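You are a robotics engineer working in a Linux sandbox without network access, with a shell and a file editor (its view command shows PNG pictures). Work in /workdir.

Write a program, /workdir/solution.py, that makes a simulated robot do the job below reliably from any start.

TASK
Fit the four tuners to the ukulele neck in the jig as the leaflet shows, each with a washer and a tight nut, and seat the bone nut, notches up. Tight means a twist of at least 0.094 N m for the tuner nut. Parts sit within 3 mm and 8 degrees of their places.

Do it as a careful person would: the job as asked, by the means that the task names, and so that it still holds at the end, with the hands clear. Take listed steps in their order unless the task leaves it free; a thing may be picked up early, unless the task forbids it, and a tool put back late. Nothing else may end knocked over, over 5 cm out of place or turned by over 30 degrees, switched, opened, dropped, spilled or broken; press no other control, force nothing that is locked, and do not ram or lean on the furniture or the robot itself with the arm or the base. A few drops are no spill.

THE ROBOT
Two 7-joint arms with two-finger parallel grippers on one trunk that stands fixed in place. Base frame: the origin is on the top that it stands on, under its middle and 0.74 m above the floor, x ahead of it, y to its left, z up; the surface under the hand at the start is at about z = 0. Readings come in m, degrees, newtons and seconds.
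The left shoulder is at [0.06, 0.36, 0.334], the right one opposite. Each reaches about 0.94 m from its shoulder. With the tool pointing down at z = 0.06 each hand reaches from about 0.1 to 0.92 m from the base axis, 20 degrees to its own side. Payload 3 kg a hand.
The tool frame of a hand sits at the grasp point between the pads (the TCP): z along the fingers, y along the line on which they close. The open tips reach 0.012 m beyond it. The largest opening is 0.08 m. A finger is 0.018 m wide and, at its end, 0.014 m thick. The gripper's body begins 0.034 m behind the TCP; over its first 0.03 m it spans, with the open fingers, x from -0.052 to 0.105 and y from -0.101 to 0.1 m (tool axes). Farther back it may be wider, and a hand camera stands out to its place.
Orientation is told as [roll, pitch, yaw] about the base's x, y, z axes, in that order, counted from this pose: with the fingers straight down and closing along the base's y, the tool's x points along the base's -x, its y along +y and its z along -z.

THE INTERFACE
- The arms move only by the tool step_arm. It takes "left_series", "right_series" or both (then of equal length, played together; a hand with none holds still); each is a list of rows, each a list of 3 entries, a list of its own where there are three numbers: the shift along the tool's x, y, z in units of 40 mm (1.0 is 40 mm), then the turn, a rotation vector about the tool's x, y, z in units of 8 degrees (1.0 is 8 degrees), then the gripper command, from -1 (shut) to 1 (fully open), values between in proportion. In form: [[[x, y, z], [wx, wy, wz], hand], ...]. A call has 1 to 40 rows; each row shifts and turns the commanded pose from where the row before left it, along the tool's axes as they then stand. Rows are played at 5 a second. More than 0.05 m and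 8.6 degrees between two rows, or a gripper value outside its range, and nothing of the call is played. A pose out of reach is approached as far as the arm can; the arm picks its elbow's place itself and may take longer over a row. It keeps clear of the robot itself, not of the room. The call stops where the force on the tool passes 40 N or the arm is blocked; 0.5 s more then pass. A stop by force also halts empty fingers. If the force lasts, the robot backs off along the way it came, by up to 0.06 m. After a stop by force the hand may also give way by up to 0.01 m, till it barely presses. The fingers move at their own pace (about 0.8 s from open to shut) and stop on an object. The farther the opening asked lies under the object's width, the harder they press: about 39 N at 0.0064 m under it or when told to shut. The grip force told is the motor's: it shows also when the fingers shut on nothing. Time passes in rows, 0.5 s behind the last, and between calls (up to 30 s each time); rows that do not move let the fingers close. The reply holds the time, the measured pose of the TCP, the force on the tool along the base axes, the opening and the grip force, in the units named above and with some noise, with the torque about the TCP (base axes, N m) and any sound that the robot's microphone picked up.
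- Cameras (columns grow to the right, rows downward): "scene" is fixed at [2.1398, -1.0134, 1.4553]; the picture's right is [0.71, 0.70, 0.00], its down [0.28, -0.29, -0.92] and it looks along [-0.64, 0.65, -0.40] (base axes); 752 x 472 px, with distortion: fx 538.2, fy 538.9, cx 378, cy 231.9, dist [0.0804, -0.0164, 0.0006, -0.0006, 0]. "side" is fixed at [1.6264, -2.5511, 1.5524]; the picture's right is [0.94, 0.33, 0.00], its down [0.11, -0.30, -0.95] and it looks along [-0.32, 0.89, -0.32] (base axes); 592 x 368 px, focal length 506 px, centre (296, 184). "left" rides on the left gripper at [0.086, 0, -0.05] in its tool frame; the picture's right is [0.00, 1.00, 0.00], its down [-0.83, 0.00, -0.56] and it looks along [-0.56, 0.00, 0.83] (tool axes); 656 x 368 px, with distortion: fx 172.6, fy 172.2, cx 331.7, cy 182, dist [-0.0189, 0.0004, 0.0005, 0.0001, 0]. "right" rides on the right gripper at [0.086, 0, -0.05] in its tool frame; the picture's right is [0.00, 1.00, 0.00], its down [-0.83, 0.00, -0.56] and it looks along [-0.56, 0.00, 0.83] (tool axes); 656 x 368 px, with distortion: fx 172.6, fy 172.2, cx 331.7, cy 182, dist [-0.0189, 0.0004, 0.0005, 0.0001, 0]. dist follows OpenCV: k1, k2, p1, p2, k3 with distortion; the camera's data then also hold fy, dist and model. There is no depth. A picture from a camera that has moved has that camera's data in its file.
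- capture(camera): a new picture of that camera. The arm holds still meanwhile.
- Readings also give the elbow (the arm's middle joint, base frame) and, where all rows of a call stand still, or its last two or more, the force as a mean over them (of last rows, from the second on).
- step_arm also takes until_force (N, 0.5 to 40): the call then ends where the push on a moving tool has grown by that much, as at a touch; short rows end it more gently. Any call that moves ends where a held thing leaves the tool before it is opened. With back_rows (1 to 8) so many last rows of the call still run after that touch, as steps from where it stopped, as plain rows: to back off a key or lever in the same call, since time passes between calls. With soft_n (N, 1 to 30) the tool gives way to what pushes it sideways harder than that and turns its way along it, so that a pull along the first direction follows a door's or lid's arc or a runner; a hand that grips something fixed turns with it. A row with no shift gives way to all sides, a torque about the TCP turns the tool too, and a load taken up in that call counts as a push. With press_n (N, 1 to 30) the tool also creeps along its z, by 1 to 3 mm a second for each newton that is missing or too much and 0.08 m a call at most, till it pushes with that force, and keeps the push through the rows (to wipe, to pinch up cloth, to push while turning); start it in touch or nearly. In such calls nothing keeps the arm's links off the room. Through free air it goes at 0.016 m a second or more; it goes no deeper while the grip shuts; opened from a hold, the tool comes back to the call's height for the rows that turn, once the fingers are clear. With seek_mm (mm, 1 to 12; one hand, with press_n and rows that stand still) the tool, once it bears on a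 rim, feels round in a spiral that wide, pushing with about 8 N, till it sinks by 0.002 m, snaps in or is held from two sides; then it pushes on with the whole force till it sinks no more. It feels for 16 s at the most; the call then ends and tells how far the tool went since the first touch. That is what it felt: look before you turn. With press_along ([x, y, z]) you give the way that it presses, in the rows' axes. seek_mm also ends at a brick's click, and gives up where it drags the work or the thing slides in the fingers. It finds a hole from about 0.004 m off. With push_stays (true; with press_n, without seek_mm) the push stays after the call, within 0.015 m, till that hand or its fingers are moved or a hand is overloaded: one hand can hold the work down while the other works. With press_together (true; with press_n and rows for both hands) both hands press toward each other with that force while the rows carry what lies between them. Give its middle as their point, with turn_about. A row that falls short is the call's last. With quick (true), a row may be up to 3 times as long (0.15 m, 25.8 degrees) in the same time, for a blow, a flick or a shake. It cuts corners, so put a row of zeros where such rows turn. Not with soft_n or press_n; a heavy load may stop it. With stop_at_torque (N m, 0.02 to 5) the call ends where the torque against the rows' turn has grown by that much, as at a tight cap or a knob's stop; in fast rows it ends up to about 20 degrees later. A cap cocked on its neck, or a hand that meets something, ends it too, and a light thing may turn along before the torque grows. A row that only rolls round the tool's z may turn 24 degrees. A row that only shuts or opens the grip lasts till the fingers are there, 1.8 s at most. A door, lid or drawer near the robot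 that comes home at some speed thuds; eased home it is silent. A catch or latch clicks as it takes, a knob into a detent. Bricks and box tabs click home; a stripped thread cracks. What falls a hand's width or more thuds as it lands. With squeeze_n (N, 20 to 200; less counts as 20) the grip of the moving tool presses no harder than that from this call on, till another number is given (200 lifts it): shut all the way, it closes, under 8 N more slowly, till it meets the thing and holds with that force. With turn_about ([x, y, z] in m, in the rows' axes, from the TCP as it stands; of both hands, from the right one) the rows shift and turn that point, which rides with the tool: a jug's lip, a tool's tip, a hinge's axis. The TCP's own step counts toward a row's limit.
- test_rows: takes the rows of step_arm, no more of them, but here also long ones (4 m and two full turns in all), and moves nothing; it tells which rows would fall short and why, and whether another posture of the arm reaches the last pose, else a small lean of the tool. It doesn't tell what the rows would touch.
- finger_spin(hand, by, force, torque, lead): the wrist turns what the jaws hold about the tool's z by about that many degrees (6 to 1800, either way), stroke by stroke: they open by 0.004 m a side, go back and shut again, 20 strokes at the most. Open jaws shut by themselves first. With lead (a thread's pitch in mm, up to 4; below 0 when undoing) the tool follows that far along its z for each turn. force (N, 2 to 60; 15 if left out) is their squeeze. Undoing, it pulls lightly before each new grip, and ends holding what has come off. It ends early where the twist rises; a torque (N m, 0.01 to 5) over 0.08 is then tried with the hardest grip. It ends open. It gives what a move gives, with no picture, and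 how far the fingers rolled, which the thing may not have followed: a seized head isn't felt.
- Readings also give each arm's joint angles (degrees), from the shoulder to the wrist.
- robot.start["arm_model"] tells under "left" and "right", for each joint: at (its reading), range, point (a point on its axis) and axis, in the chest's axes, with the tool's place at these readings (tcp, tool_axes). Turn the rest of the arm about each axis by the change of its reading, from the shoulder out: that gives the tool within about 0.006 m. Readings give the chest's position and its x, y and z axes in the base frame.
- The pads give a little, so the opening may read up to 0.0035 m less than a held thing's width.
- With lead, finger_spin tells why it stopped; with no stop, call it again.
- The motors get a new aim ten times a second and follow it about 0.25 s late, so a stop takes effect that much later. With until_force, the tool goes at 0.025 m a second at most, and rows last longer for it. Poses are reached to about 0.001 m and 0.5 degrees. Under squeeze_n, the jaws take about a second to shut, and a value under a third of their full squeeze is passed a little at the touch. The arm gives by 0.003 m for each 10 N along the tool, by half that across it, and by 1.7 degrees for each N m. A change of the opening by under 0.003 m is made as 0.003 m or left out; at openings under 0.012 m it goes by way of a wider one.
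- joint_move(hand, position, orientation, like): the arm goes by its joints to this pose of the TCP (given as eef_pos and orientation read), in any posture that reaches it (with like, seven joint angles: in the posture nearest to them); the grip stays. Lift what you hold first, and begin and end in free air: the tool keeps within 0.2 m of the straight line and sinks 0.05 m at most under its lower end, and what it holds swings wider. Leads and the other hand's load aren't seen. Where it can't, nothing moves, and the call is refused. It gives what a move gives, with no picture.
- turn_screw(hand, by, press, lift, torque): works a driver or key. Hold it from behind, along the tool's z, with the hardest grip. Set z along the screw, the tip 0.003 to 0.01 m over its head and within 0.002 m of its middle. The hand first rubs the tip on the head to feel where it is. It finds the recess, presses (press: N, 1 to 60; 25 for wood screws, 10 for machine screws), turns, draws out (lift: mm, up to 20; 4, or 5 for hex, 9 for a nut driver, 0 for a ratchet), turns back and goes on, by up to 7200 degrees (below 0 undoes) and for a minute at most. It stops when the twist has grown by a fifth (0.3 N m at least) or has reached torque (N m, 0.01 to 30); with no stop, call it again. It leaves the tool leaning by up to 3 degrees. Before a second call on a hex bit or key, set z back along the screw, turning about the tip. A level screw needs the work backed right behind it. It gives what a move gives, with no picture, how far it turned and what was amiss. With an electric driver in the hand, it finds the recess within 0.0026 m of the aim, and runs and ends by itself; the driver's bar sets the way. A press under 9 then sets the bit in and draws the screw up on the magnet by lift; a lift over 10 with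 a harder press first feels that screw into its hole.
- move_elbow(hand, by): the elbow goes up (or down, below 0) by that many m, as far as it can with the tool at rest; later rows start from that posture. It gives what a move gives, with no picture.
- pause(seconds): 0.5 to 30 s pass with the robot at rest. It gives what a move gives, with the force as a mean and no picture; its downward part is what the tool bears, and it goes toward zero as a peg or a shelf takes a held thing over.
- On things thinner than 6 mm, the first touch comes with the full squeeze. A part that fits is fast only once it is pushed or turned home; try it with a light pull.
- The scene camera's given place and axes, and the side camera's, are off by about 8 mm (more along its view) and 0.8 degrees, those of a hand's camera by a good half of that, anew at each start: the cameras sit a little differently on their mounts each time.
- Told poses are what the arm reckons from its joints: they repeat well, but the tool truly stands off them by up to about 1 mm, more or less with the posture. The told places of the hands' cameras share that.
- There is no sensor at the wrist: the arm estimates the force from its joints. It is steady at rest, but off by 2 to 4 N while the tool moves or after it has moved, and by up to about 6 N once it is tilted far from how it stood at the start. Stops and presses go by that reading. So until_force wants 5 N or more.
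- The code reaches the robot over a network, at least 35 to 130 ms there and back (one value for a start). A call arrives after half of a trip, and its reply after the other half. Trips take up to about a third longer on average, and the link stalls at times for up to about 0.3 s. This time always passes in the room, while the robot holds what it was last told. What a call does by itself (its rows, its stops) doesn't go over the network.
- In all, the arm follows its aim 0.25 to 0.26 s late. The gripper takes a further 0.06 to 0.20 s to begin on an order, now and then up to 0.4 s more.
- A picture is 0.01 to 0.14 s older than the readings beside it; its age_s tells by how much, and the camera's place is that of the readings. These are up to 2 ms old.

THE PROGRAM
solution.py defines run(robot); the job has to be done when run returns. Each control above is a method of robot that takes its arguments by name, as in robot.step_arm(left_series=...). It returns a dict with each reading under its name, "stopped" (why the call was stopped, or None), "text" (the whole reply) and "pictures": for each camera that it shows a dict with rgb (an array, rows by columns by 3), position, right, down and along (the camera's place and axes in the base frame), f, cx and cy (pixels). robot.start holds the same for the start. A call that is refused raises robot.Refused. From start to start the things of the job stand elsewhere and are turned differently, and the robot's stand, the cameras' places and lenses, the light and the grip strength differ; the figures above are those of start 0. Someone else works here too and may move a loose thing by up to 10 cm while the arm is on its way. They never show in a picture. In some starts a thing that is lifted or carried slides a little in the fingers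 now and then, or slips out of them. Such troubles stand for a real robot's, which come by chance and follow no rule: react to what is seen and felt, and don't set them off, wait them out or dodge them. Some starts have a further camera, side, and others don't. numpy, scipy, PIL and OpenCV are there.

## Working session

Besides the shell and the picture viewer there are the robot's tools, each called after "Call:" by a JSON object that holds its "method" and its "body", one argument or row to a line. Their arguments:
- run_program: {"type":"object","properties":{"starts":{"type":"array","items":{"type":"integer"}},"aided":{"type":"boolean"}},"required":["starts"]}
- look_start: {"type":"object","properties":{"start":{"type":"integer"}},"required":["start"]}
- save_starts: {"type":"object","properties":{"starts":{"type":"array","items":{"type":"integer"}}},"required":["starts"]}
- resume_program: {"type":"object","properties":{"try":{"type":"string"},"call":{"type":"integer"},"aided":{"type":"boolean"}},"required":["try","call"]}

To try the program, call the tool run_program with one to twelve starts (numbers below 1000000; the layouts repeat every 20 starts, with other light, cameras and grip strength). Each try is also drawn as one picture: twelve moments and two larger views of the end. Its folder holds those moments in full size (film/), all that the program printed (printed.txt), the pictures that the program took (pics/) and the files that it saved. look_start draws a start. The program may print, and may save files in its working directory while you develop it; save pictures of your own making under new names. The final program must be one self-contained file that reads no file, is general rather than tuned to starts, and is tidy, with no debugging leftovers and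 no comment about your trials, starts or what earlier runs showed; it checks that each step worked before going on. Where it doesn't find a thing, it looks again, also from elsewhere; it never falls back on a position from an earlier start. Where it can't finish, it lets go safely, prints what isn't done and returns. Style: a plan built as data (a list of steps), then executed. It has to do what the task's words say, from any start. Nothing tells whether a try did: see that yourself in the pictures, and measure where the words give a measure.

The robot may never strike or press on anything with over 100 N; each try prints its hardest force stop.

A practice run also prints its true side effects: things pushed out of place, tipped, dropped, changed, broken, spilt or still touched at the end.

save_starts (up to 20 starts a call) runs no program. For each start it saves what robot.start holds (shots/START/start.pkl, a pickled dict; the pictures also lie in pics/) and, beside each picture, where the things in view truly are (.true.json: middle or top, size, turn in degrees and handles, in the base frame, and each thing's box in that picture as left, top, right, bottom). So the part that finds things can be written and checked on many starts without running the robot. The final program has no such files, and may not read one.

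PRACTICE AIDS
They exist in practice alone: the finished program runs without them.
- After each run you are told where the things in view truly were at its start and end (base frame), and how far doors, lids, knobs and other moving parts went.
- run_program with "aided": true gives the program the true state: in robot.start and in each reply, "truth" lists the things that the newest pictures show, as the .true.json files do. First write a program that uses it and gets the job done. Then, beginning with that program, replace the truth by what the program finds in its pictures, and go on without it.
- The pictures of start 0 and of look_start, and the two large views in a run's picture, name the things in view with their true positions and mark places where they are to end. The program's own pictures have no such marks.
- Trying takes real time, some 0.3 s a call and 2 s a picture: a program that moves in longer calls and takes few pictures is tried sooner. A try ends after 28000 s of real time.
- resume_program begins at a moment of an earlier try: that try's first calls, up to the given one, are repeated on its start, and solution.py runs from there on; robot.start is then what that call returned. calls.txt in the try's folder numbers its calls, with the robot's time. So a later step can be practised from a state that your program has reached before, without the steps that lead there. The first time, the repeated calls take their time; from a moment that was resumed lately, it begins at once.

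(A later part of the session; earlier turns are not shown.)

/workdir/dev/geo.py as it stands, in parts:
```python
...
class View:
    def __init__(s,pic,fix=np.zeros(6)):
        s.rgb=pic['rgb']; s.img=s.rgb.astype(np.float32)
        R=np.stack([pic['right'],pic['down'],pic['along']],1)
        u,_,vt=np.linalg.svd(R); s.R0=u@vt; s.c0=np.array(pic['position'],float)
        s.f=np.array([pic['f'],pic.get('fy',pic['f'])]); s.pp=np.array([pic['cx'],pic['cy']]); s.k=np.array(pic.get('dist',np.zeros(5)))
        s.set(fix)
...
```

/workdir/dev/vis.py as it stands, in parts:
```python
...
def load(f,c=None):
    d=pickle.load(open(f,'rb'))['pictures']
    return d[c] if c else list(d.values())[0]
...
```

View /workdir/v/a.png

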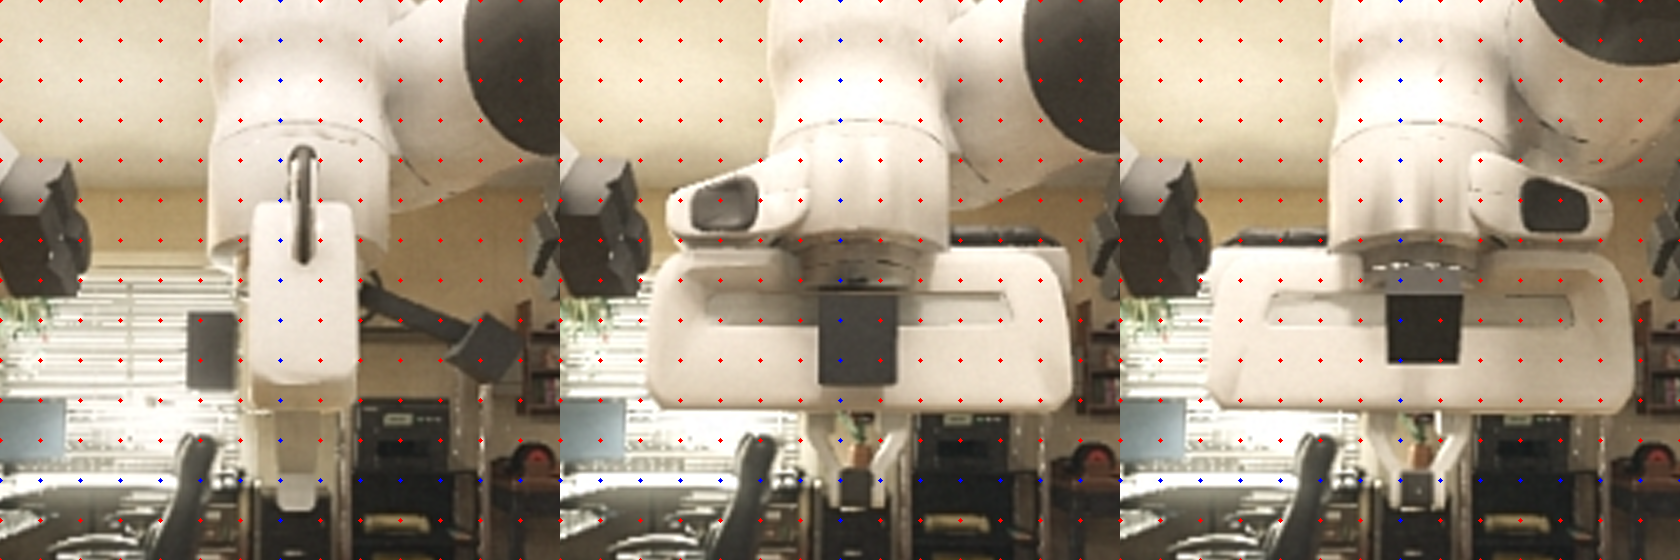

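```bash
cd /workdir
mkdir -p src; cat > build.sh <<'E'
#!/bin/bash
cd /workdir; cat src/*.py "$@" > solution.py; python3 -m py_compile solution.py && wc -l solution.py; rm -rf __pycache__
E
chmod +x build.sh
cat > src/10_geometry.py <<'E'
"""Fit four tuners, washers, nuts and the bone nut to a ukulele neck in its jig.

Lengths are millimetres, angles are degrees and poses are 4x4 matrices in the base
frame. Parts are found by fitting their edges to pictures of the hand cameras.
"""
import itertools
from functools import cached_property

import cv2
import numpy as np
from scipy.spatial.transform import Rotation


class Trouble(Exception):
    """A step did not work."""


# ---------------------------------------------------------------- geometry

X, Y, Z = np.eye(3)
FINGERS_DOWN = np.diag([-1.0, 1.0, -1.0, 1.0])


def shift(x=0.0, y=0.0, z=0.0):
    pose = np.eye(4)
    pose[:3, 3] = x, y, z
    return pose


def turn(axis, degrees=1.0):
    """Rotation by the vector axis * degrees."""
    pose = np.eye(4)
    pose[:3, :3] = cv2.Rodrigues(np.radians(np.asarray(axis, float) * degrees))[0]
    return pose


def turn_vector(pose):
    return Rotation.from_matrix(pose[:3, :3]).as_rotvec(degrees=True)


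def inverse(pose):
    return np.linalg.inv(pose)


def apply(pose, points):
    return np.asarray(points, float) @ pose[:3, :3].T + pose[:3, 3]


def about(point, motion):
    """The motion, carried out about a point instead of the origin."""
    return shift(*point) @ motion @ shift(*-np.asarray(point, float))


def blend(start, end, share):
    pose = start @ turn(turn_vector(inverse(start) @ end), share)
    pose[:3, 3] = start[:3, 3] + share * (end[:3, 3] - start[:3, 3])
    return pose


def gap(first, second):
    """Distance and angle between two poses."""
    between = inverse(first) @ second
    return np.linalg.norm(between[:3, 3]), np.linalg.norm(turn_vector(between))


def unit(vectors):
    vectors = np.asarray(vectors, float)
    return vectors / (np.linalg.norm(vectors, axis=-1, keepdims=True) + 1e-12)


def wrap(degrees):
    return (degrees + 180) % 360 - 180


def bearing(vector):
    return np.degrees(np.arctan2(vector[1], vector[0]))


def level(degrees):
    """The horizontal unit vector with this bearing."""
    return turn(Z, degrees)[:3, 0]


def tilt(pose):
    """Angle between the pose's z and the vertical."""
    return np.degrees(np.arccos(np.clip(pose[2, 2], -1, 1)))


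def tool_down(point, yaw):
    """Tool pose with the fingers straight down; the camera trails behind the yaw."""
    return shift(*point) @ turn(Z, yaw) @ FINGERS_DOWN


def tool_yaw(pose):
    return bearing(pose[:3, 1]) - 90


E
cat > src/20_shapes.py <<'E'
# ---------------------------------------------------------------- shapes

class Solid:
    """A convex body between two outlines with equally many corners."""

    def __init__(self, bottom, top, smooth=False, rims=(1.0, 1.0), sides=1.0):
        bottom, top = np.asarray(bottom, float), np.asarray(top, float)
        count = len(bottom)
        self.corners = np.vstack([bottom, top])
        walls = np.cross(np.roll(bottom, -1, 0) - bottom, top - bottom)
        caps = [np.cross(rim[1] - rim[0], rim[2] - rim[1]) for rim in (bottom, top)]
        normals = unit(np.vstack([walls, caps]))
        anchors = np.vstack([bottom, bottom[:1], top[:1]])
        outward = np.sign(((anchors - self.corners.mean(0)) * normals).sum(1))
        self.normals = normals * outward[:, None]
        self.offsets = (anchors * self.normals).sum(1)
        self.edges = []  # start, end, the two faces' normals, outline only, weight
        for i in range(count):
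            wall, before = self.normals[i], self.normals[i - 1]
            self.edges.append((bottom[i], top[i], wall, before, smooth, sides))
            for rim, cap, weight in zip((bottom, top), self.normals[count:], rims):
                self.edges.append((rim[i], rim[(i + 1) % count], wall, cap, False, weight))


def ring(radius, z, count=20, x=0.0, y=0.0):
    angles = np.arange(count) * 2 * np.pi / count
    return np.c_[x + radius * np.cos(angles), y + radius * np.sin(angles), np.full(count, z)]


def outline(corners, z):
    return np.c_[corners, np.full(len(corners), z)]


def rectangle(xs, ys):
    return [(xs[0], ys[0]), (xs[1], ys[0]), (xs[1], ys[1]), (xs[0], ys[1])]


def mirrored(half):
    """A closed outline from its half at positive x."""
    return list(half) + [(-x, y) for x, y in half[::-1] if x]


def prism(corners, zs, **options):
    return Solid(outline(corners, zs[0]), outline(corners, zs[1]), **options)


def box(xs, ys, zs, **options):
    return prism(rectangle(xs, ys), zs, **options)


def cone(radii, zs, frame=np.eye(4), **options):
    ends = [apply(frame, ring(radius, z)) for radius, z in zip(radii, zs)]
    return Solid(*ends, smooth=True, **options)


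def marks(points, facing=Z, closed=True, weight=1.0):
    """Edges drawn on a face."""
    points = np.asarray(points, float)
    pairs = zip(points, np.roll(points, -1, 0)) if closed else zip(points, points[1:])
    return [(start, end, facing, facing, False, weight) for start, end in pairs]


class Shape:
    """Solids and marks, sampled along their edges."""

    def __init__(self, solids, drawn=(), spacing=1.5):
        self.solids = solids
        self.corners = np.vstack([solid.corners for solid in solids])
        self.centre = (self.corners.min(0) + self.corners.max(0)) / 2
        self.radius = np.linalg.norm(self.corners - self.centre, axis=1).max()
        self.normals = np.vstack([solid.normals for solid in solids])
        self.offsets = np.concatenate([solid.offsets for solid in solids])
        self.first_face = np.cumsum([0] + [len(solid.offsets) for solid in solids[:-1]])
        samples = []
        for start, end, *rest in [edge for solid in solids for edge in solid.edges] + list(drawn):
            count = max(1, round(np.linalg.norm(end - start) / spacing))
            samples += [(start + (end - start) * (i + 0.5) / count, unit(end - start), *rest)
                        for i in range(count)]
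        columns = [np.array(column) for column in zip(*samples)]
        self.skeleton = np.vstack([columns[0], self.corners])
        (self.points, self.tangents, self.face_a, self.face_b, self.outline_only,
         self.weights) = (column[columns[-1] > 0] for column in columns)

    def distance(self, points):
        """Distance of points from the body, below zero inside it."""
        heights = points @ self.normals.T - self.offsets
        return np.maximum.reduceat(heights, self.first_face, axis=1).min(1)

    def hides(self, points, eye, margin):
        """Whether the body, grown by a margin, stands between the eye and each point."""
        heights = points @ self.normals.T - self.offsets - margin
        rates = (eye - points) @ self.normals.T
        crossing = -heights / np.where(np.abs(rates) < 1e-9, 1e-9, rates)
        enter = np.maximum.reduceat(np.where(rates < 0, crossing, 0), self.first_face, axis=1)
        leave = np.minimum.reduceat(np.where(rates < 0, 1, crossing), self.first_face, axis=1)
        return (np.maximum(enter, 0) < np.minimum(leave, 1)).any(1)

    def in_sight(self, eye):
        """Which edge samples show from an eye in the shape's frame."""
        sight = eye - self.points
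        front_a, front_b = (sight * self.face_a).sum(1) > 0, (sight * self.face_b).sum(1) > 0
        seen = np.flatnonzero(np.where(self.outline_only, front_a ^ front_b, front_a | front_b))
        return seen[~self.hides(self.points[seen], eye, -0.4)]


def clearance(shape, pose, other, other_pose):
    """The gap between two placed shapes, below zero where they overlap."""
    between = inverse(other_pose) @ pose
    least = np.linalg.norm(apply(between, shape.centre) - other.centre) - shape.radius - other.radius
    if least > 20:
        return least
    least = 20.0
    for body, points in ((other, apply(between, shape.skeleton)),
                         (shape, apply(inverse(between), other.skeleton))):
        near = ((points > body.corners.min(0) - 20) & (points < body.corners.max(0) + 20)).all(1)
        if near.any():
            least = min(least, body.distance(points[near]).min())
    return least


# ---------------------------------------------------------------- the parts
# The jig's frame lies on the bench under its middle, with the neck's head towards -y.
# The neck's frame is the jig's when it is seated; the others' z is up when they are fitted.

MAT_TOP, PLATE_TOP, BLOCK_TOP, POCKET_FLOOR = 10.0, 22.0, 56.0, 48.0
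HEAD_BOTTOM, HEAD_TOP, SLOT_FLOOR, FRETBOARD_TOP = 60.0, 72.0, 73.0, 79.0
POSTS = [(19.0, -173.0), (19.0, -127.0), (-19.0, -173.0), (-19.0, -127.0)]
PEGS = [(0.0, 258.0), (0.0, 304.0), (-46.0, 258.0), (-46.0, 304.0)]
PEG_SHOULDER = 18.0
SLOT_Y = -88.0
BUSH_TOP, POST_TOP = 32.0, 43.0
WASHER_HEIGHT, NUT_HEIGHT, BONE_HEIGHT = 1.6, 6.5, 10.0
FINGERTIP = 12.4


def tuner_shape(side, spacing=1.5):
    """A tuner with its shaft along x, offset to the left (side 1) or right (side -1)."""
    knob = [(23, -6.5), (25, -9), (33, -9), (36.6, -5.5), (36.6, 5.5), (33, 9), (25, 9), (23, 6.5)]
    return Shape([
        box((-9.6, 9.6), (-9.6, 9.6), (0, 11.3), rims=(0.4, 1), sides=0.5),
        cone((3.85, 3.85), (11.3, BUSH_TOP), rims=(0, 0)),
        cone((3, 2.2), (BUSH_TOP, 37.3), rims=(0, 0)),
        cone((2.2, 3), (37.3, 42.2), rims=(0, 1)),
        cone((2.1, 2.1), (9.6, 23), shift(0, 5 * side, 6) @ turn(Y, 90), rims=(0, 0)),
        prism(np.add(knob, (0, 5 * side)), (3.2, 8.8), smooth=True)], spacing=spacing)


def jig_shape():
    drawn = []
    for x, y in POSTS:
        out = np.sign(x)
        rim = [(15.5, 1.5), (10.3, 1.5), (10.3, -10.3), (-10.3, -10.3), (-10.3, 10.3), (10.3, 10.3)]
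        drawn += marks([(x + out * u, y + v, BLOCK_TOP) for u, v in rim], closed=False, weight=2)
    solids = [box((-60, 60), (-210, 210), (MAT_TOP, PLATE_TOP), rims=(0, 0.2), sides=0),
              box((-34.5, 34.5), (-198, -102), (PLATE_TOP, BLOCK_TOP), rims=(0, 0.7), sides=0)]
    solids += [box(xs, (144, 184), (PLATE_TOP, 32), rims=(0, 0), sides=0)
               for xs in ((27, 37), (-37, -27))]
    return Shape(solids, drawn, spacing=2.5)


def neck_shape(spacing=2.5):
    def half_width(y):
        return 17.8 + 5.7 * (y + 85) / 295.5

    head = [(22.5, -206.5), (32.8, -196), (32.8, -110), (18, -94)]
    frets = -85 + 432 * (1 - 2 ** (-np.arange(20) / 12))
    drawn = marks(outline(head[::-1] + [(0, -201)] + [(-x, y) for x, y in head], HEAD_TOP), closed=False)
    for x, y in POSTS:
        drawn += marks(ring(4.25, HEAD_TOP, 16, x, y), weight=2)
    for fret in (5, 7, 10, 12, 15):
        drawn += marks(ring(2.6, FRETBOARD_TOP, 8, 0, frets[fret - 1:fret + 1].mean()))
    for y in np.r_[frets[1:] - 1, frets[1:] + 1]:
        drawn += marks([(side * (half_width(y) - 2), y, FRETBOARD_TOP + 0.3) for side in (-1, 1)],
                       closed=False, weight=0.3)
    unseen = dict(rims=(0, 0), sides=0)
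    return Shape([
        prism(mirrored(head), (HEAD_BOTTOM, HEAD_TOP), **unseen),
        box((-18, 18), (-94, -91), (HEAD_BOTTOM, 76), rims=(0, 1), sides=0),
        prism(mirrored([(17.8, -85), (23.5, 210.5)]), (73, FRETBOARD_TOP), rims=(0, 1), sides=0),
        Solid(outline(mirrored([(10, -94), (13, 178)]), 58),
              outline(mirrored([(17.8, -94), (22.8, 178)]), 73), **unseen),
        Solid(outline(rectangle((-13, 13), (152, 178)), PLATE_TOP),
              outline(rectangle((-20, 20), (145, 178)), 66), **unseen)], drawn, spacing)


def ring_part(solid, hole, height):
    return Shape([solid], marks(ring(hole, height)) + marks(ring(hole, 0), -Z), spacing=1.2)


def bone_shape():
    notches = []
    for y in (-13.9, -13.1, -4.9, -4.1, 4.1, 4.9, 13.1, 13.9):
        notches += marks([(-2, y, BONE_HEIGHT), (2, y, BONE_HEIGHT)], closed=False, weight=0.5)
    return Shape([box((-2.5, 2.5), (-18, 18), (0, BONE_HEIGHT))], notches, spacing=1.2)


def hand_shape(opening, body=True):
    """The fingers at this opening, with or without the rest of the hand, in the tool's frame."""
    solids = []
    for side in (-1, 1):
        def section(inner, outer, half, z):
            return outline(rectangle((-half, half), side * (opening / 2 + np.array([inner, outer]))), z)
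        solids += [Solid(section(0, 14, 9, FINGERTIP), section(0, 14, 9, -6)),
                   Solid(section(7, 15, 10, -6), section(11, 26, 12, -21)),
                   Solid(section(11, 26, 12, -21), section(11, 26, 12, -36))]
    if body:
        solids += [box((-32, 32), (-102, 102), (-160, -34)), box((-54, 108), (-20, 20), (-100, -41)),
                   prism(ring(62, 0, 8)[:, :2], (-280, -110))]
    return Shape(solids, spacing=4)


TUNERS = {side: tuner_shape(side) for side in (1, -1)}
JIG = jig_shape()
NECK = neck_shape()
WASHER = ring_part(cone((8.5, 8.5), (0, WASHER_HEIGHT), rims=(0.3, 1), sides=0), 4.15, WASHER_HEIGHT)
NUT = ring_part(Solid(ring(7.6, 0, 6), ring(7.6, NUT_HEIGHT, 6), sides=0.4), 3.9, NUT_HEIGHT)
BONE = bone_shape()


E
cat > src/30_vision.py <<'E'
# ---------------------------------------------------------------- pictures and edge fitting

class View:
    """A picture of a hand camera."""

    def __init__(self, picture, arm):
        self.rgb = picture["rgb"]
        self.arm = arm
        self.fingers = hand_shape(arm.opening, body=False)
        self.told = shift(*np.array(picture["position"]) * 1000)
        axes = np.stack([picture["right"], picture["down"], picture["along"]], 1)
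        self.told[:3, :3] = Rotation.from_matrix(axes).as_matrix()
        self.focal = np.array([picture["f"], picture.get("fy", picture["f"])])
        self.middle = np.array([picture["cx"], picture["cy"]])
        self.lens = np.array(picture.get("dist", np.zeros(5)), float)

    @property
    def camera(self):
        return self.told @ self.arm.mount_error

    @property
    def eye(self):
        return self.camera[:3, 3]

    @property
    def tool(self):
        return self.told @ inverse(self.arm.mount)

    @cached_property
    def shades(self):
        """Logarithmic colours, in which an edge is as strong in shadow as in light."""
        return np.log(self.rgb.astype(np.float32) + 25)

    @cached_property
    def directions(self):
        """Edge direction as a doubled-angle vector whose length saturates with contrast."""
        smooth = cv2.GaussianBlur(self.shades, (0, 0), 0.6)
        du, dv = (cv2.Sobel(smooth, -1, *order, scale=1 / 8) for order in ((1, 0), (0, 1)))
        field = np.dstack([(du * du - dv * dv).sum(2), 2 * (du * dv).sum(2)])
        return field / ((du * du + dv * dv).sum(2, keepdims=True) + 0.07 ** 2)

    def project(self, points):
        local = apply(inverse(self.camera), points)
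        depth = np.maximum(local[..., 2], 1.0)
        u, v = local[..., 0] / depth, local[..., 1] / depth
        k1, k2, p1, p2, k3 = self.lens
        r2 = np.minimum(u * u + v * v, 9)
        radial = 1 + r2 * (k1 + r2 * (k2 + r2 * k3))
        return self.middle + self.focal * np.stack([u * radial + 2 * p1 * u * v + p2 * (r2 + 2 * u * u),
                                                    v * radial + p1 * (r2 + 2 * v * v) + 2 * p2 * u * v], -1)

    def slopes(self, points):
        """Pixels moved per millimetre along each base axis."""
        here = self.project(points)
        return np.stack([(self.project(points + 0.1 * axis) - here) * 10 for axis in np.eye(3)], -1)

    def sample(self, image, pixels):
        pixels = pixels.astype(np.float32)
        return cv2.remap(image, pixels[..., 0], pixels[..., 1], cv2.INTER_LINEAR,
                         borderMode=cv2.BORDER_REPLICATE)

    def shows(self, points, hidden_by=()):
        """Whether points lie in the picture and are covered by neither the hand nor other things."""
        pixels = self.project(points)
        local, eye = apply(inverse(self.tool), points), apply(inverse(self.tool), self.eye)
        seen = ((pixels > 3) & (pixels < np.array(self.rgb.shape[1::-1]) - 4)).all(1)
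        seen &= local[:, 2] - eye[2] > 0.26 * np.abs(eye[0] - local[:, 0])
        seen &= ~self.fingers.hides(local, eye, 0.5)
        for shape, pose in hidden_by:
            seen &= ~shape.hides(apply(inverse(pose), points), apply(inverse(pose), self.eye), -0.3)
        return seen

    def edges(self, shape, pose, hidden_by=()):
        """The shape's visible edge samples: points, pixels, normals, slopes across, weights."""
        seen = shape.in_sight(apply(inverse(pose), self.eye))
        seen = seen[self.shows(apply(pose, shape.points[seen]), hidden_by)]
        points = apply(pose, shape.points[seen])
        slopes = self.slopes(points)
        along = np.einsum("nij,nj->ni", slopes, shape.tangents[seen] @ pose[:3, :3].T)
        normals = unit(along[:, ::-1] * (-1, 1))
        weights = shape.weights[seen] * np.minimum(1, np.linalg.norm(along, axis=1))
        return points, self.project(points), normals, np.einsum("ni,nij->nj", normals, slopes), weights

    def nearest_edges(self, pixels, normals, reach):
        """Offset along each normal to the likeliest edge, and how distinct that edge is."""
        if not len(pixels):
            return np.zeros(0), np.zeros(0)
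        half = int(5 * max(1, reach)) + 1
        steps = np.arange(-half, half + 1) / 2
        lines = pixels[:, None] + steps[:, None] * normals[:, None]
        along = normals[:, None, ::-1] * (-1, 1)
        profile = sum(self.sample(self.shades, lines + k * along) for k in (-1, 0, 1)) / 3
        contrast, steps = np.linalg.norm(profile[:, 2:] - profile[:, :-2], axis=2), steps[1:-1]
        rows = np.arange(len(pixels))
        best = (contrast * np.exp(-0.5 * (steps / (1.5 * reach)) ** 2)).argmax(1)
        for _ in range(2):
            around = np.clip(best[:, None] + (-1, 0, 1), 0, len(steps) - 1)
            best = around[rows, contrast[rows[:, None], around].argmax(1)]
        peak = contrast[rows, best]
        crest = np.maximum(contrast - 0.5 * peak[:, None], 0) * (np.abs(steps - steps[best, None]) <= 1.5)
        return crest @ steps / (crest.sum(1) + 1e-9), peak ** 2 / (peak ** 2 + 0.08 ** 2)


def doubled(normals):
    u, v = normals[..., 0], normals[..., 1]
    return np.stack([u * u - v * v, 2 * u * v], -1)


def match(shape, pose, views, hidden_by=()):
    """How well the pictures show the shape's edges at this pose, from about 0 to 1."""
    total, weight = 0.0, 3.0
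    for view in views:
        _, pixels, normals, _, weights = view.edges(shape, pose, hidden_by)
        if len(pixels):
            found = view.sample(view.directions, pixels[None])[0]
            total += (found * doubled(normals)).sum(1) @ weights
            weight += weights.sum()
    return total / weight


def robust_step(rows, offsets, weights, reach, slack, so_far):
    """Least squares that discounts stray edges and keeps within the slack of the first guess."""
    rows, step = rows * slack, np.zeros(len(slack))
    prior = so_far / np.maximum(slack, 1e-9)
    for _ in range(5):
        trust = 4 * weights / (1 + ((offsets - rows @ step) / (0.7 * reach)) ** 2) ** 2
        step = np.linalg.solve(rows.T @ (trust[:, None] * rows) + np.eye(len(slack)),
                               rows.T @ (trust * offsets) - prior)
    return step * slack


def motion_rows(frame, points, slopes):
    """Pixels moved by shifts along and turns about a frame's axes."""
    local = slopes @ frame[:3, :3]
    return np.c_[local, np.radians(np.cross(apply(inverse(frame), points), local))]


def small_motion(step):
    return shift(*step[:3]) @ turn(step[3:])


COARSE, FINE = (4, 3, 2, 1.5, 1, 1, 0.7, 0.7), (1.5, 1, 1, 0.7, 0.7)
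FREE, FLAT, SLIDING = (2, 2, 2, 5, 5, 5), (2, 2, 0, 0, 0, 5), (1, 1, 0, 0, 0, 0)


def fit(shape, pose, views, slack=FREE, reaches=FINE, hidden_by=(), pivot=None):
    """Refine a pose; slack is its doubt along and about the shape's axes."""
    slack, so_far = np.array(slack, float), np.zeros(6)
    pivot = shape.centre if pivot is None else pivot
    for reach in reaches:
        terms = []
        for view in views:
            points, pixels, normals, slopes, weights = view.edges(shape, pose, hidden_by)
            offsets, distinct = view.nearest_edges(pixels, normals, reach)
            terms.append((motion_rows(pose @ shift(*pivot), points, slopes), offsets, weights * distinct))
        step = robust_step(*map(np.concatenate, zip(*terms)), reach, slack, so_far)
        pose, so_far = pose @ about(pivot, small_motion(step)), so_far + step
    return pose


def fit_mount(arm, jig, views, reaches, hidden_by=()):
    """Refine the camera's place on the hand together with the jig's place on the bench."""
    slack, so_far = np.array([5, 5, 5, 0.6, 0.6, 0.6, 5, 5, 0, 0, 0, 1]), np.zeros(12)
    for reach in reaches:
        terms = []
        for view in views:
            points, pixels, normals, slopes, weights = view.edges(JIG, jig, hidden_by)
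            offsets, distinct = view.nearest_edges(pixels, normals, reach)
            rows = np.c_[-motion_rows(view.camera, points, slopes), motion_rows(jig, points, slopes)]
            terms.append((rows, offsets, weights * distinct))
        step = robust_step(*map(np.concatenate, zip(*terms)), reach, slack, so_far)
        arm.mount_error = arm.mount_error @ small_motion(step[:6])
        jig, so_far = jig @ small_motion(step[6:]), so_far + step
    return jig


E
cat > src/50_arm.py <<'E'
# ---------------------------------------------------------------- an arm

class Arm:
    """One arm, its gripper and its camera."""

    def __init__(self, robot, name):
        self.robot, self.name = robot, name
        self.side = 1 if name == "left" else -1
        self.shoulder = np.array(robot.start["arm_model"][name]["point"][0]) * 1000
        self.read(robot.start)
        self.aim, self.aim_doubt, self.asked_opening = self.pose, 0.3, self.opening
        self.mount, self.mount_error = np.eye(4), np.eye(4)
        self.mount = inverse(self.pose) @ View(robot.start["pictures"][name], self).told

    def read(self, reply):
        self.reply = reply
        self.pose = shift(*np.array(reply[self.name + "_eef_pos"]) * 1000)
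        angles = reply[self.name + "_orientation"]
        self.pose[:3, :3] = Rotation.from_euler("xyz", angles, degrees=True).as_matrix()
        self.pose = self.pose @ FINGERS_DOWN
        self.opening = reply[self.name + "_width"] * 1000
        self.force = np.array(reply[self.name + "_contact_force"])

    def row(self, motion=np.eye(4)):
        return [(motion[:3, 3] / 40).tolist(), (turn_vector(motion) / 8).tolist(),
                float(np.clip(self.asked_opening / 40 - 1, -1, 1))]

    def play(self, rows, **options):
        """Play rows; tells why they were stopped, if they were."""
        for first in range(0, len(rows), 40):
            self.read(self.robot.step_arm(**{self.name + "_series": rows[first:first + 40]}, **options))
            if self.reply["stopped"]:
                return self.reply["stopped"]
        return None

    def rows_through(self, poses, stride=40.0, swing=8.0):
        rows, last = [], self.aim
        for pose in poses:
            distance, angle = gap(last, pose)
            count = int(max(1, np.ceil(distance / stride), np.ceil(angle / swing)))
            way = [blend(last, pose, i / count) for i in range(count + 1)]
            rows += [self.row(inverse(start) @ end) for start, end in zip(way, way[1:])]
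            last = pose
        return rows

    def move(self, *poses, stride=40.0, swing=8.0, **options):
        """Go through the poses in straight lines; tells whether the move was stopped."""
        stopped = self.play(self.rows_through(poses, stride, swing) + [self.row()] * 2, **options)
        self.aim = poses[-1]
        distance, angle = gap(self.aim, self.pose)
        if stopped or distance > 1.5 or angle > 1:
            self.forget_aim()
        else:  # readings scatter about the commanded pose, so they are averaged
            self.aim_doubt += 0.03
            share = self.aim_doubt / (self.aim_doubt + 1)
            self.aim, self.aim_doubt = blend(self.aim, self.pose, share), share
        return bool(stopped)

    def forget_aim(self):
        self.aim, self.aim_doubt = self.pose, 1.0

    def grip(self, opening, **options):
        self.asked_opening = opening
        self.play([self.row()], **options)

    def look(self):
        return View(self.robot.capture(camera=self.name)["pictures"][self.name], self)

    def viewpoint(self, target, yaw, height, behind=30.0, aside=0.0):
        """The tool pose that has the camera above and a little behind a target."""
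        eye = target + height * Z - behind * level(yaw) + aside * level(yaw + 90)
        return tool_down(eye, yaw) @ shift(*-self.mount[:3, 3])

    def wrist(self, pose):
        """The last joint's angle at a pose, within half a turn of the middle of its range."""
        return wrap(self.side * (tool_yaw(pose) - bearing(pose[:3, 3] - self.shoulder)) + 45) - 45

    def sweep(self, start, end):
        """Poses from start to end that turn the wrist the way that its range allows."""
        whole = (self.side * (self.wrist(end) - self.wrist(start))
                 + wrap(bearing(end[:3, 3] - self.shoulder) - bearing(start[:3, 3] - self.shoulder)))
        unturned = about(end[:3, 3], turn(Z, -whole)) @ end
        count = int(max(1, np.ceil(abs(whole) / 24), np.ceil(gap(start, end)[0] / 80)))
        way = [blend(start, unturned, i / count) for i in range(1, count + 1)]
        return [about(pose[:3, 3], turn(Z, whole * (i + 1) / count)) @ pose for i, pose in enumerate(way)]


E
cat > dev/dbg.py <<'E'

# ---- development only
import pickle, time as _time
np.set_printoptions(precision=2, suppress=True, linewidth=160)
def desc(T): return f"{T[:3,3].round(2)} yaw {bearing(T[:3,0]):.1f} tilt {tilt(T):.1f}"
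def keep(name, views, **extra):
    pickle.dump(dict(views=[dict(rgb=v.rgb,told=v.told,focal=v.focal,middle=v.middle,lens=v.lens,opening=2*abs(v.fingers.solids[0].corners[0,1]),mount=v.arm.mount,err=v.arm.mount_error,name=v.arm.name) for v in views],**extra),open(name+'.pkl','wb'))
def crop(v, items, centre, w=48, k=4, h=None):
    h=h or w; u0,v0=np.round(v.project(np.array(centre,float))).astype(int); u0=int(np.clip(u0,0,655)); v0=int(np.clip(v0,0,367))
    im=cv2.copyMakeBorder(v.rgb,400,400,400,400,0)[v0+400-h:v0+400+h,u0+400-w:u0+400+w]
    im=cv2.resize(im,None,fx=k,fy=k,interpolation=cv2.INTER_CUBIC)
    for n,it in enumerate(items):
        for q in (v.edges(*it)[1]-[u0-w,v0-h]+.5)*k-.5:
            cv2.circle(im,tuple(np.round(q*16).astype(int)),14,[(255,0,255),(0,255,255),(255,255,0)][n%3],-1,cv2.LINE_AA,4)
    return im[::-1,::-1]
def tile(ims,n):
    h=max(i.shape[0] for i in ims); w=max(i.shape[1] for i in ims)
    ims=[cv2.copyMakeBorder(np.ascontiguousarray(i),0,h-i.shape[0],0,w-i.shape[1],0) for i in ims]
    ims+= [np.zeros_like(ims[0])]*(-len(ims)%n)
    return np.vstack([np.hstack(ims[i:i+n]) for i in range(0,len(ims),n)])
def save(f,im): cv2.imwrite(f,np.ascontiguousarray(im[:,:,::-1] if im.ndim==3 else im))
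class FakeArm: pass
def loadk(f):
    d=pickle.load(open(f,'rb')); out=[]; arms={}
    for e in d['views']:
        a=arms.setdefault(e['name'],FakeArm()); a.mount=e['mount']; a.mount_error=e['err']; a.name=e['name']
        v=View.__new__(View); v.rgb=e['rgb']; v.arm=a; v.told=e['told']; v.focal=e['focal']; v.middle=e['middle']; v.lens=e['lens']; v.fingers=hand_shape(e['opening'],False); out.append(v)
    d['views']=out; return d
E
cat > dev/exp1.py <<'E'
def go(arm,pose,height=None,**k):
    way=[]; last=arm.aim
    if height:
        a=shift(0,0,max(0,height-last[2,3]))@last; b=shift(0,0,max(0,height-pose[2,3]))@pose
        way=[a]+arm.sweep(a,b)+[pose]
    else: way=arm.sweep(last,pose)
    if arm.move(*way,**k): print('STOP',arm.reply['stopped'])
def calib(arm,jig):
    V=[]
    for yaw,y,h in ((-80*arm.side*-1,-150,100),(0,-150,100),(-90*arm.side,-150,100),(-180*arm.side,-150,100),(-180*arm.side,0,170),(0,60,170)):
        go(arm,arm.viewpoint(apply(jig,(0,y,56)),yaw,h)); V.append(arm.look())
        if len(V)==1: arm.mount=inverse(arm.pose)@V[0].told
    jig=fit_mount(arm,jig,V,(10,8,6,4,3,2,1.5,1,1,.7,.7))
    print(arm.name,'cal',arm.mount_error[:3,3],turn_vector(arm.mount_error),desc(jig),match(JIG,jig,V))
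    keep('cal_'+arm.name,V,jig=jig)
    return jig
def st(arm,t): print(t,arm.pose[:3,3],'F',arm.force,'w',round(arm.opening,1),arm.reply[arm.name+'_finger_force'],(arm.reply['stopped'] or '')[:60],arm.reply.get('sound',''))
def seat(i):
    x,y=POSTS[i]; return shift(x,y,POCKET_FLOOR)@turn(Z,0 if x>0 else 180)
E
cat > dev/exp1r.py <<'E'
def run(robot):
    L,R=Arm(robot,'left'),Arm(robot,'right')
    truth=robot.start['truth']
    jig=shift(*[t['centre'][:2] for t in truth if 'jig' in t['name']][0]); jig[:3,3]*=1000
    go(L,tool_down((450,560,300),0))
    jig=calib(R,jig)
    free=[0,1,2,3]; ims=[]
    for n,t in enumerate([t for t in truth if t['name']=='ukulele tuner']):
        c=np.array(t['centre'])*1000; V=[]
        for yaw,aside in ((0,40),(0,-40),(120,0)):
            go(R,R.viewpoint(c,yaw,120,40,aside),130); V.append(R.look())
        H=[]
        for side in (1,-1):
            for dy in (90,-90):
                T=shift(*c)@turn(Z,t['yaw']+dy)@shift(-13.5,-2.25*side,-21.5)
                T=fit(TUNERS[side],T,V,FREE,COARSE); H.append((match(TUNERS[side],T,V),side,T))
        H.sort(key=lambda h:-h[0]); s,side,T=H[0]; S=TUNERS[side]
        print('tuner',np.round([h[0] for h in H],2),side,desc(T),t['yaw'])
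        T=tool_down(T[:3,3],bearing(T[:3,0]))@FINGERS_DOWN; T[2,3]=round(T[2,3]/10)*10
        for rel in (180,160,200,140,220):
            G=T@tool_down((0,0,27),rel)
            if -195<R.wrist(G)<105: break
        go(R,R.viewpoint(apply(T,(10,0,10)),tool_yaw(G),105,35),130); v=R.look()
        T=fit(S,T,[v],FLAT); print('  ',desc(T))
        G=T@tool_down((0,0,27),rel)
        R.asked_opening=24; go(R,G@shift(0,0,-35)); R.move(G,stride=10); st(R,'  at'); R.grip(0); st(R,'  grip')
        held=inverse(R.pose)@T
        i=[i for i in free if np.sign(POSTS[i][0])==side][0]; free.remove(i)
        goal=jig@seat(i)
        go(R,shift(0,0,30)@goal@inverse(held),140); v=R.look()
        Th=fit(S,v.tool@held,[v],(1,1,.2,.5,.5,5)); j2=fit(JIG,jig,[v],SLIDING,hidden_by=[(S,Th)])
        h2=inverse(v.tool)@Th; print('   held',desc(FINGERS_DOWN@held),'->',desc(FINGERS_DOWN@h2),round(match(S,Th,[v]),2),'jig',(j2-jig)[:3,3])
        ims.append(crop(v,[(S,Th),(JIG,j2,[(S,Th)])],apply(Th,(10,0,0)),64,4))
        goal=j2@seat(i)@inverse(h2)
        R.move(shift(0,0,12)@goal,stride=10); print('   err',(R.pose-goal)[:3,3])
        R.move(shift(0,0,-4)@goal,stride=2,until_force=6); st(R,'  down'); print('   err',(R.pose-goal)[:3,3])
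        R.grip(20); R.move(R.aim@shift(0,0,-50),stride=15)
    V=[]
    for yaw in (0,90,180):
        go(R,R.viewpoint(apply(jig,(0,-150,70)),yaw,110,40),130); V.append(R.look())
    for i in range(4):
        S=TUNERS[int(np.sign(POSTS[i][0]))]
        T=fit(S,jig@seat(i),V,FREE,hidden_by=[(JIG,jig)]); print('seated',desc(inverse(jig)@T),round(match(S,T,V,[(JIG,jig)]),2))
    ims+=[crop(v,[],apply(jig,(0,-150,65)),85,3) for v in V[:2]]
    save('dbg.png',tile(ims,3)); keep('seated',V,jig=jig)
E
./build.sh dev/dbg.py dev/exp1.py dev/exp1r.py
```

```text
671 solution.py
```

Call:
{"method": "run_program", "body": {
  "starts": [6],
  "aided": true
}}

```text
start 6: the program ran to its end; ended at 158 s after 87 calls; force stops 0; side effects: none; picture: runs/009_start6/film.png
truly, at the start (base frame, m): ukulele tuner middle [0.558, -0.226, 0.032], turned 129.0 degrees; ukulele tuner middle [0.47, -0.203, 0.032], turned -107.0 degrees; ukulele tuner middle [0.477, -0.344, 0.022], turned -162.0 degrees; ukulele tuner middle [0.329, -0.285, 0.032], turned 58.0 degrees; ukulele neck middle [0.54, 0.062, 0.038], turned 90.0 degrees; brass tuner washer middle [0.375, 0.318, 0.019], turned 90.0 degrees; brass tuner washer middle [0.375, 0.364, 0.019], turned 90.0 degrees; brass tuner washer middle [0.329, 0.318, 0.019], turned 90.0 degrees; brass tuner washer middle [0.329, 0.364, 0.019], turned 90.0 degrees; white bone nut middle [0.492, 0.386, 0.015], turned 23.0 degrees; tuner nut middle [0.554, 0.318, 0.013], turned 57.0 degrees; tuner nut middle [0.602, 0.45, 0.003], turned -179.0 degrees; tuner nut middle [0.337, 0.455, 0.003], turned 89.0 degrees; tuner nut middle [0.369, 0.455, 0.003], turned -3.0 degrees; ukulele board middle [0.445, 0.06,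 0.024], turned 90.0 degrees; maple neck jig middle [0.375, 0.06, 0.033], turned 90.0 degrees
truly, at the end (base frame, m): ukulele tuner middle [0.407, -0.112, 0.069], turned 90.0 degrees; ukulele tuner middle [0.413, -0.066, 0.066], turned 88.0 degrees; ukulele tuner middle [0.343, -0.111, 0.069], turned 89.0 degrees; ukulele tuner middle [0.342, -0.065, 0.069], turned 90.0 degrees; ukulele neck middle [0.54, 0.062, 0.038], turned 90.0 degrees; brass tuner washer middle [0.375, 0.318, 0.019], turned 90.0 degrees; brass tuner washer middle [0.375, 0.364, 0.019], turned 90.0 degrees; brass tuner washer middle [0.329, 0.318, 0.019], turned 90.0 degrees; brass tuner washer middle [0.329, 0.364, 0.019], turned 90.0 degrees; white bone nut middle [0.492, 0.386, 0.015], turned 23.0 degrees; tuner nut middle [0.554, 0.318, 0.013], turned 57.0 degrees; tuner nut middle [0.337, 0.455, 0.003], turned 89.0 degrees; tuner nut middle [0.369, 0.455, 0.003], turned -3.0 degrees; maple neck jig middle [0.375, 0.06, 0.033], turned 90.0 degrees; ukulele leaflet middle [0.17, 0.06, 0.133], turned 90.0 degrees; ukulele board middle [0.445, 0.06, 0.024], turned 90.0 degrees
4 -2.02] [-0.04 -0.17 -0.17] [374.56  60.63   0.  ] yaw -0.2 tilt 0.0 0.8275823164325423
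tuner [0.65 0.38 0.15 0.15] 1 [ 548.56 -235.31    9.56] yaw 38.4 tilt 0.8 129.0
   [ 548.16 -235.7    10.  ] yaw 38.6 tilt 0.0
  at [ 547.9 -235.1   36.9] F [0.7 1.  1.9] w 24.4 0.1  
  grip [ 547.9 -235.    37. ] F [0.8 1.  2.2] w 6.9 38.6  
   held [ -0.06   0.65 -27.  ] yaw -160.2 tilt 0.2 -> [  0.1    0.16 -27.05] yaw -161.1 tilt 0.2 0.28 jig [0.12 0.17 0.  ]
   err [-0.22  0.19 12.45]
  down [ 393.8 -112.1   82. ] F [-0.6 -0.6  3.4] w 6.9 38.8 stopped in row 5 (right hand): the force on the tool changed 
   err [ 0.38 -0.01  6.95]
tuner [0.62 0.27 0.18 0.13] 1 [ 481.74 -205.02    9.79] yaw 161.6 tilt 1.2 -107.0
   [ 481.9  -204.26   10.  ] yaw 162.3 tilt 0.0
  at [ 481.4 -203.6   37.6] F [-1.7  0.3  2.7] w 23.8 0.1  
  grip [ 481.4 -203.7   37.6] F [-1.8  0.3  2.9] w 6.6 39.4  
   held [  0.64  -0.43 -27.6 ] yaw -179.9 tilt 0.1 -> [  0.44  -0.4  -27.77] yaw -179.3 tilt 0.2 0.49 jig [ 0.04 -0.14  0.  ]
   err [-0.18  0.17 11.53]
  down [393.7 -66.9  83.5] F [0.2 0.3 1.8] w 6.6 39.3 stopped in row 4 (right hand): the force on the tool changed 
   err [-0.08  0.07  7.73]
tuner [0.51 0.25 0.1  0.09] -1 [ 473.72 -330.88   -0.71] yaw -72.0 tilt 0.9 -162.0
   [ 473.81 -330.81    0.  ] yaw -72.1 tilt 0.0
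  at [ 473.1 -331.3   27.1] F [-1.3  1.   1.3] w 23.7 0.0  
  grip [ 473.1 -331.3   27.2] F [-1.3  1.   1.4] w 6.9 38.4  
   held [  0.24  -0.78 -27.2 ] yaw 180.0 tilt 0.1 -> [ -1.14  -0.08 -27.22] yaw -176.5 tilt 0.4 0.48 jig [0.15 0.06 0.  ]
   err [ 0.06 -0.12 11.98]
  down [ 356.  -112.6   74.9] F [-0.7  0.1  2.6] w 6.9 38.8 stopped in row 8 (right hand): the force on the tool changed 
   err [-0.34 -0.52 -0.32]
tuner [0.62 0.33 0.16 0.16] -1 [ 337.93 -293.78    9.58] yaw 147.3 tilt 0.7 58.0
   [ 337.93 -293.92   10.  ] yaw 147.3 tilt 0.0
  at [ 338.1 -293.8   37.3] F [ 1.2 -0.3  2.1] w 23.8 0.1  
  grip [ 338.1 -293.7   37.2] F [1.1 0.  2.1] w 6.9 38.9  
   held [ -0.03  -0.28 -27.2 ] yaw -179.9 tilt 0.0 -> [  0.4   -0.19 -27.09] yaw -178.7 tilt 0.5 0.5 jig [-0.06 -0.23  0.  ]
   err [-0.46  0.09 12.21]
  down [355.  -66.6  75.2] F [-0.4 -0.7  1.7] w 6.9 38.7 stopped in row 9 (right hand): the force on the tool changed 
   err [ 0.04 -0.31  0.11]
seated [  19.01 -173.58   47.45] yaw -0.7 tilt 0.5 0.55
seated [  18.05 -127.07   47.96] yaw -1.3 tilt 1.1 0.2
seated [ -18.99 -173.1    47.68] yaw 179.5 tilt 0.7 0.6
seated [ -19.56 -127.08   47.4 ] yaw 180.0 tilt 0.7 0.56
```

```bash
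cd /workdir && ls && cat build.sh && wc -l src/* dev/*
```

```text
build.sh
dev
pics
runs
shots
solution.py
src
start0
v
#!/bin/bash
cd /workdir; cat src/*.py "$@" > solution.py; python3 -m py_compile solution.py && wc -l solution.py; rm -rf __pycache__
   97 src/10_geometry.py
  219 src/20_shapes.py
  176 src/30_vision.py
   87 src/50_arm.py
   36 dev/base0.py
    1 dev/cal0_right.npy
   28 dev/dbg.py
   19 dev/exp1.py
   45 dev/exp1r.py
  100 dev/geo.py
   37 dev/m_jig.py
   26 dev/m_neck.py
   29 dev/m_small.py
   35 dev/m_tun.py
   29 dev/vis.py
  964 total
```

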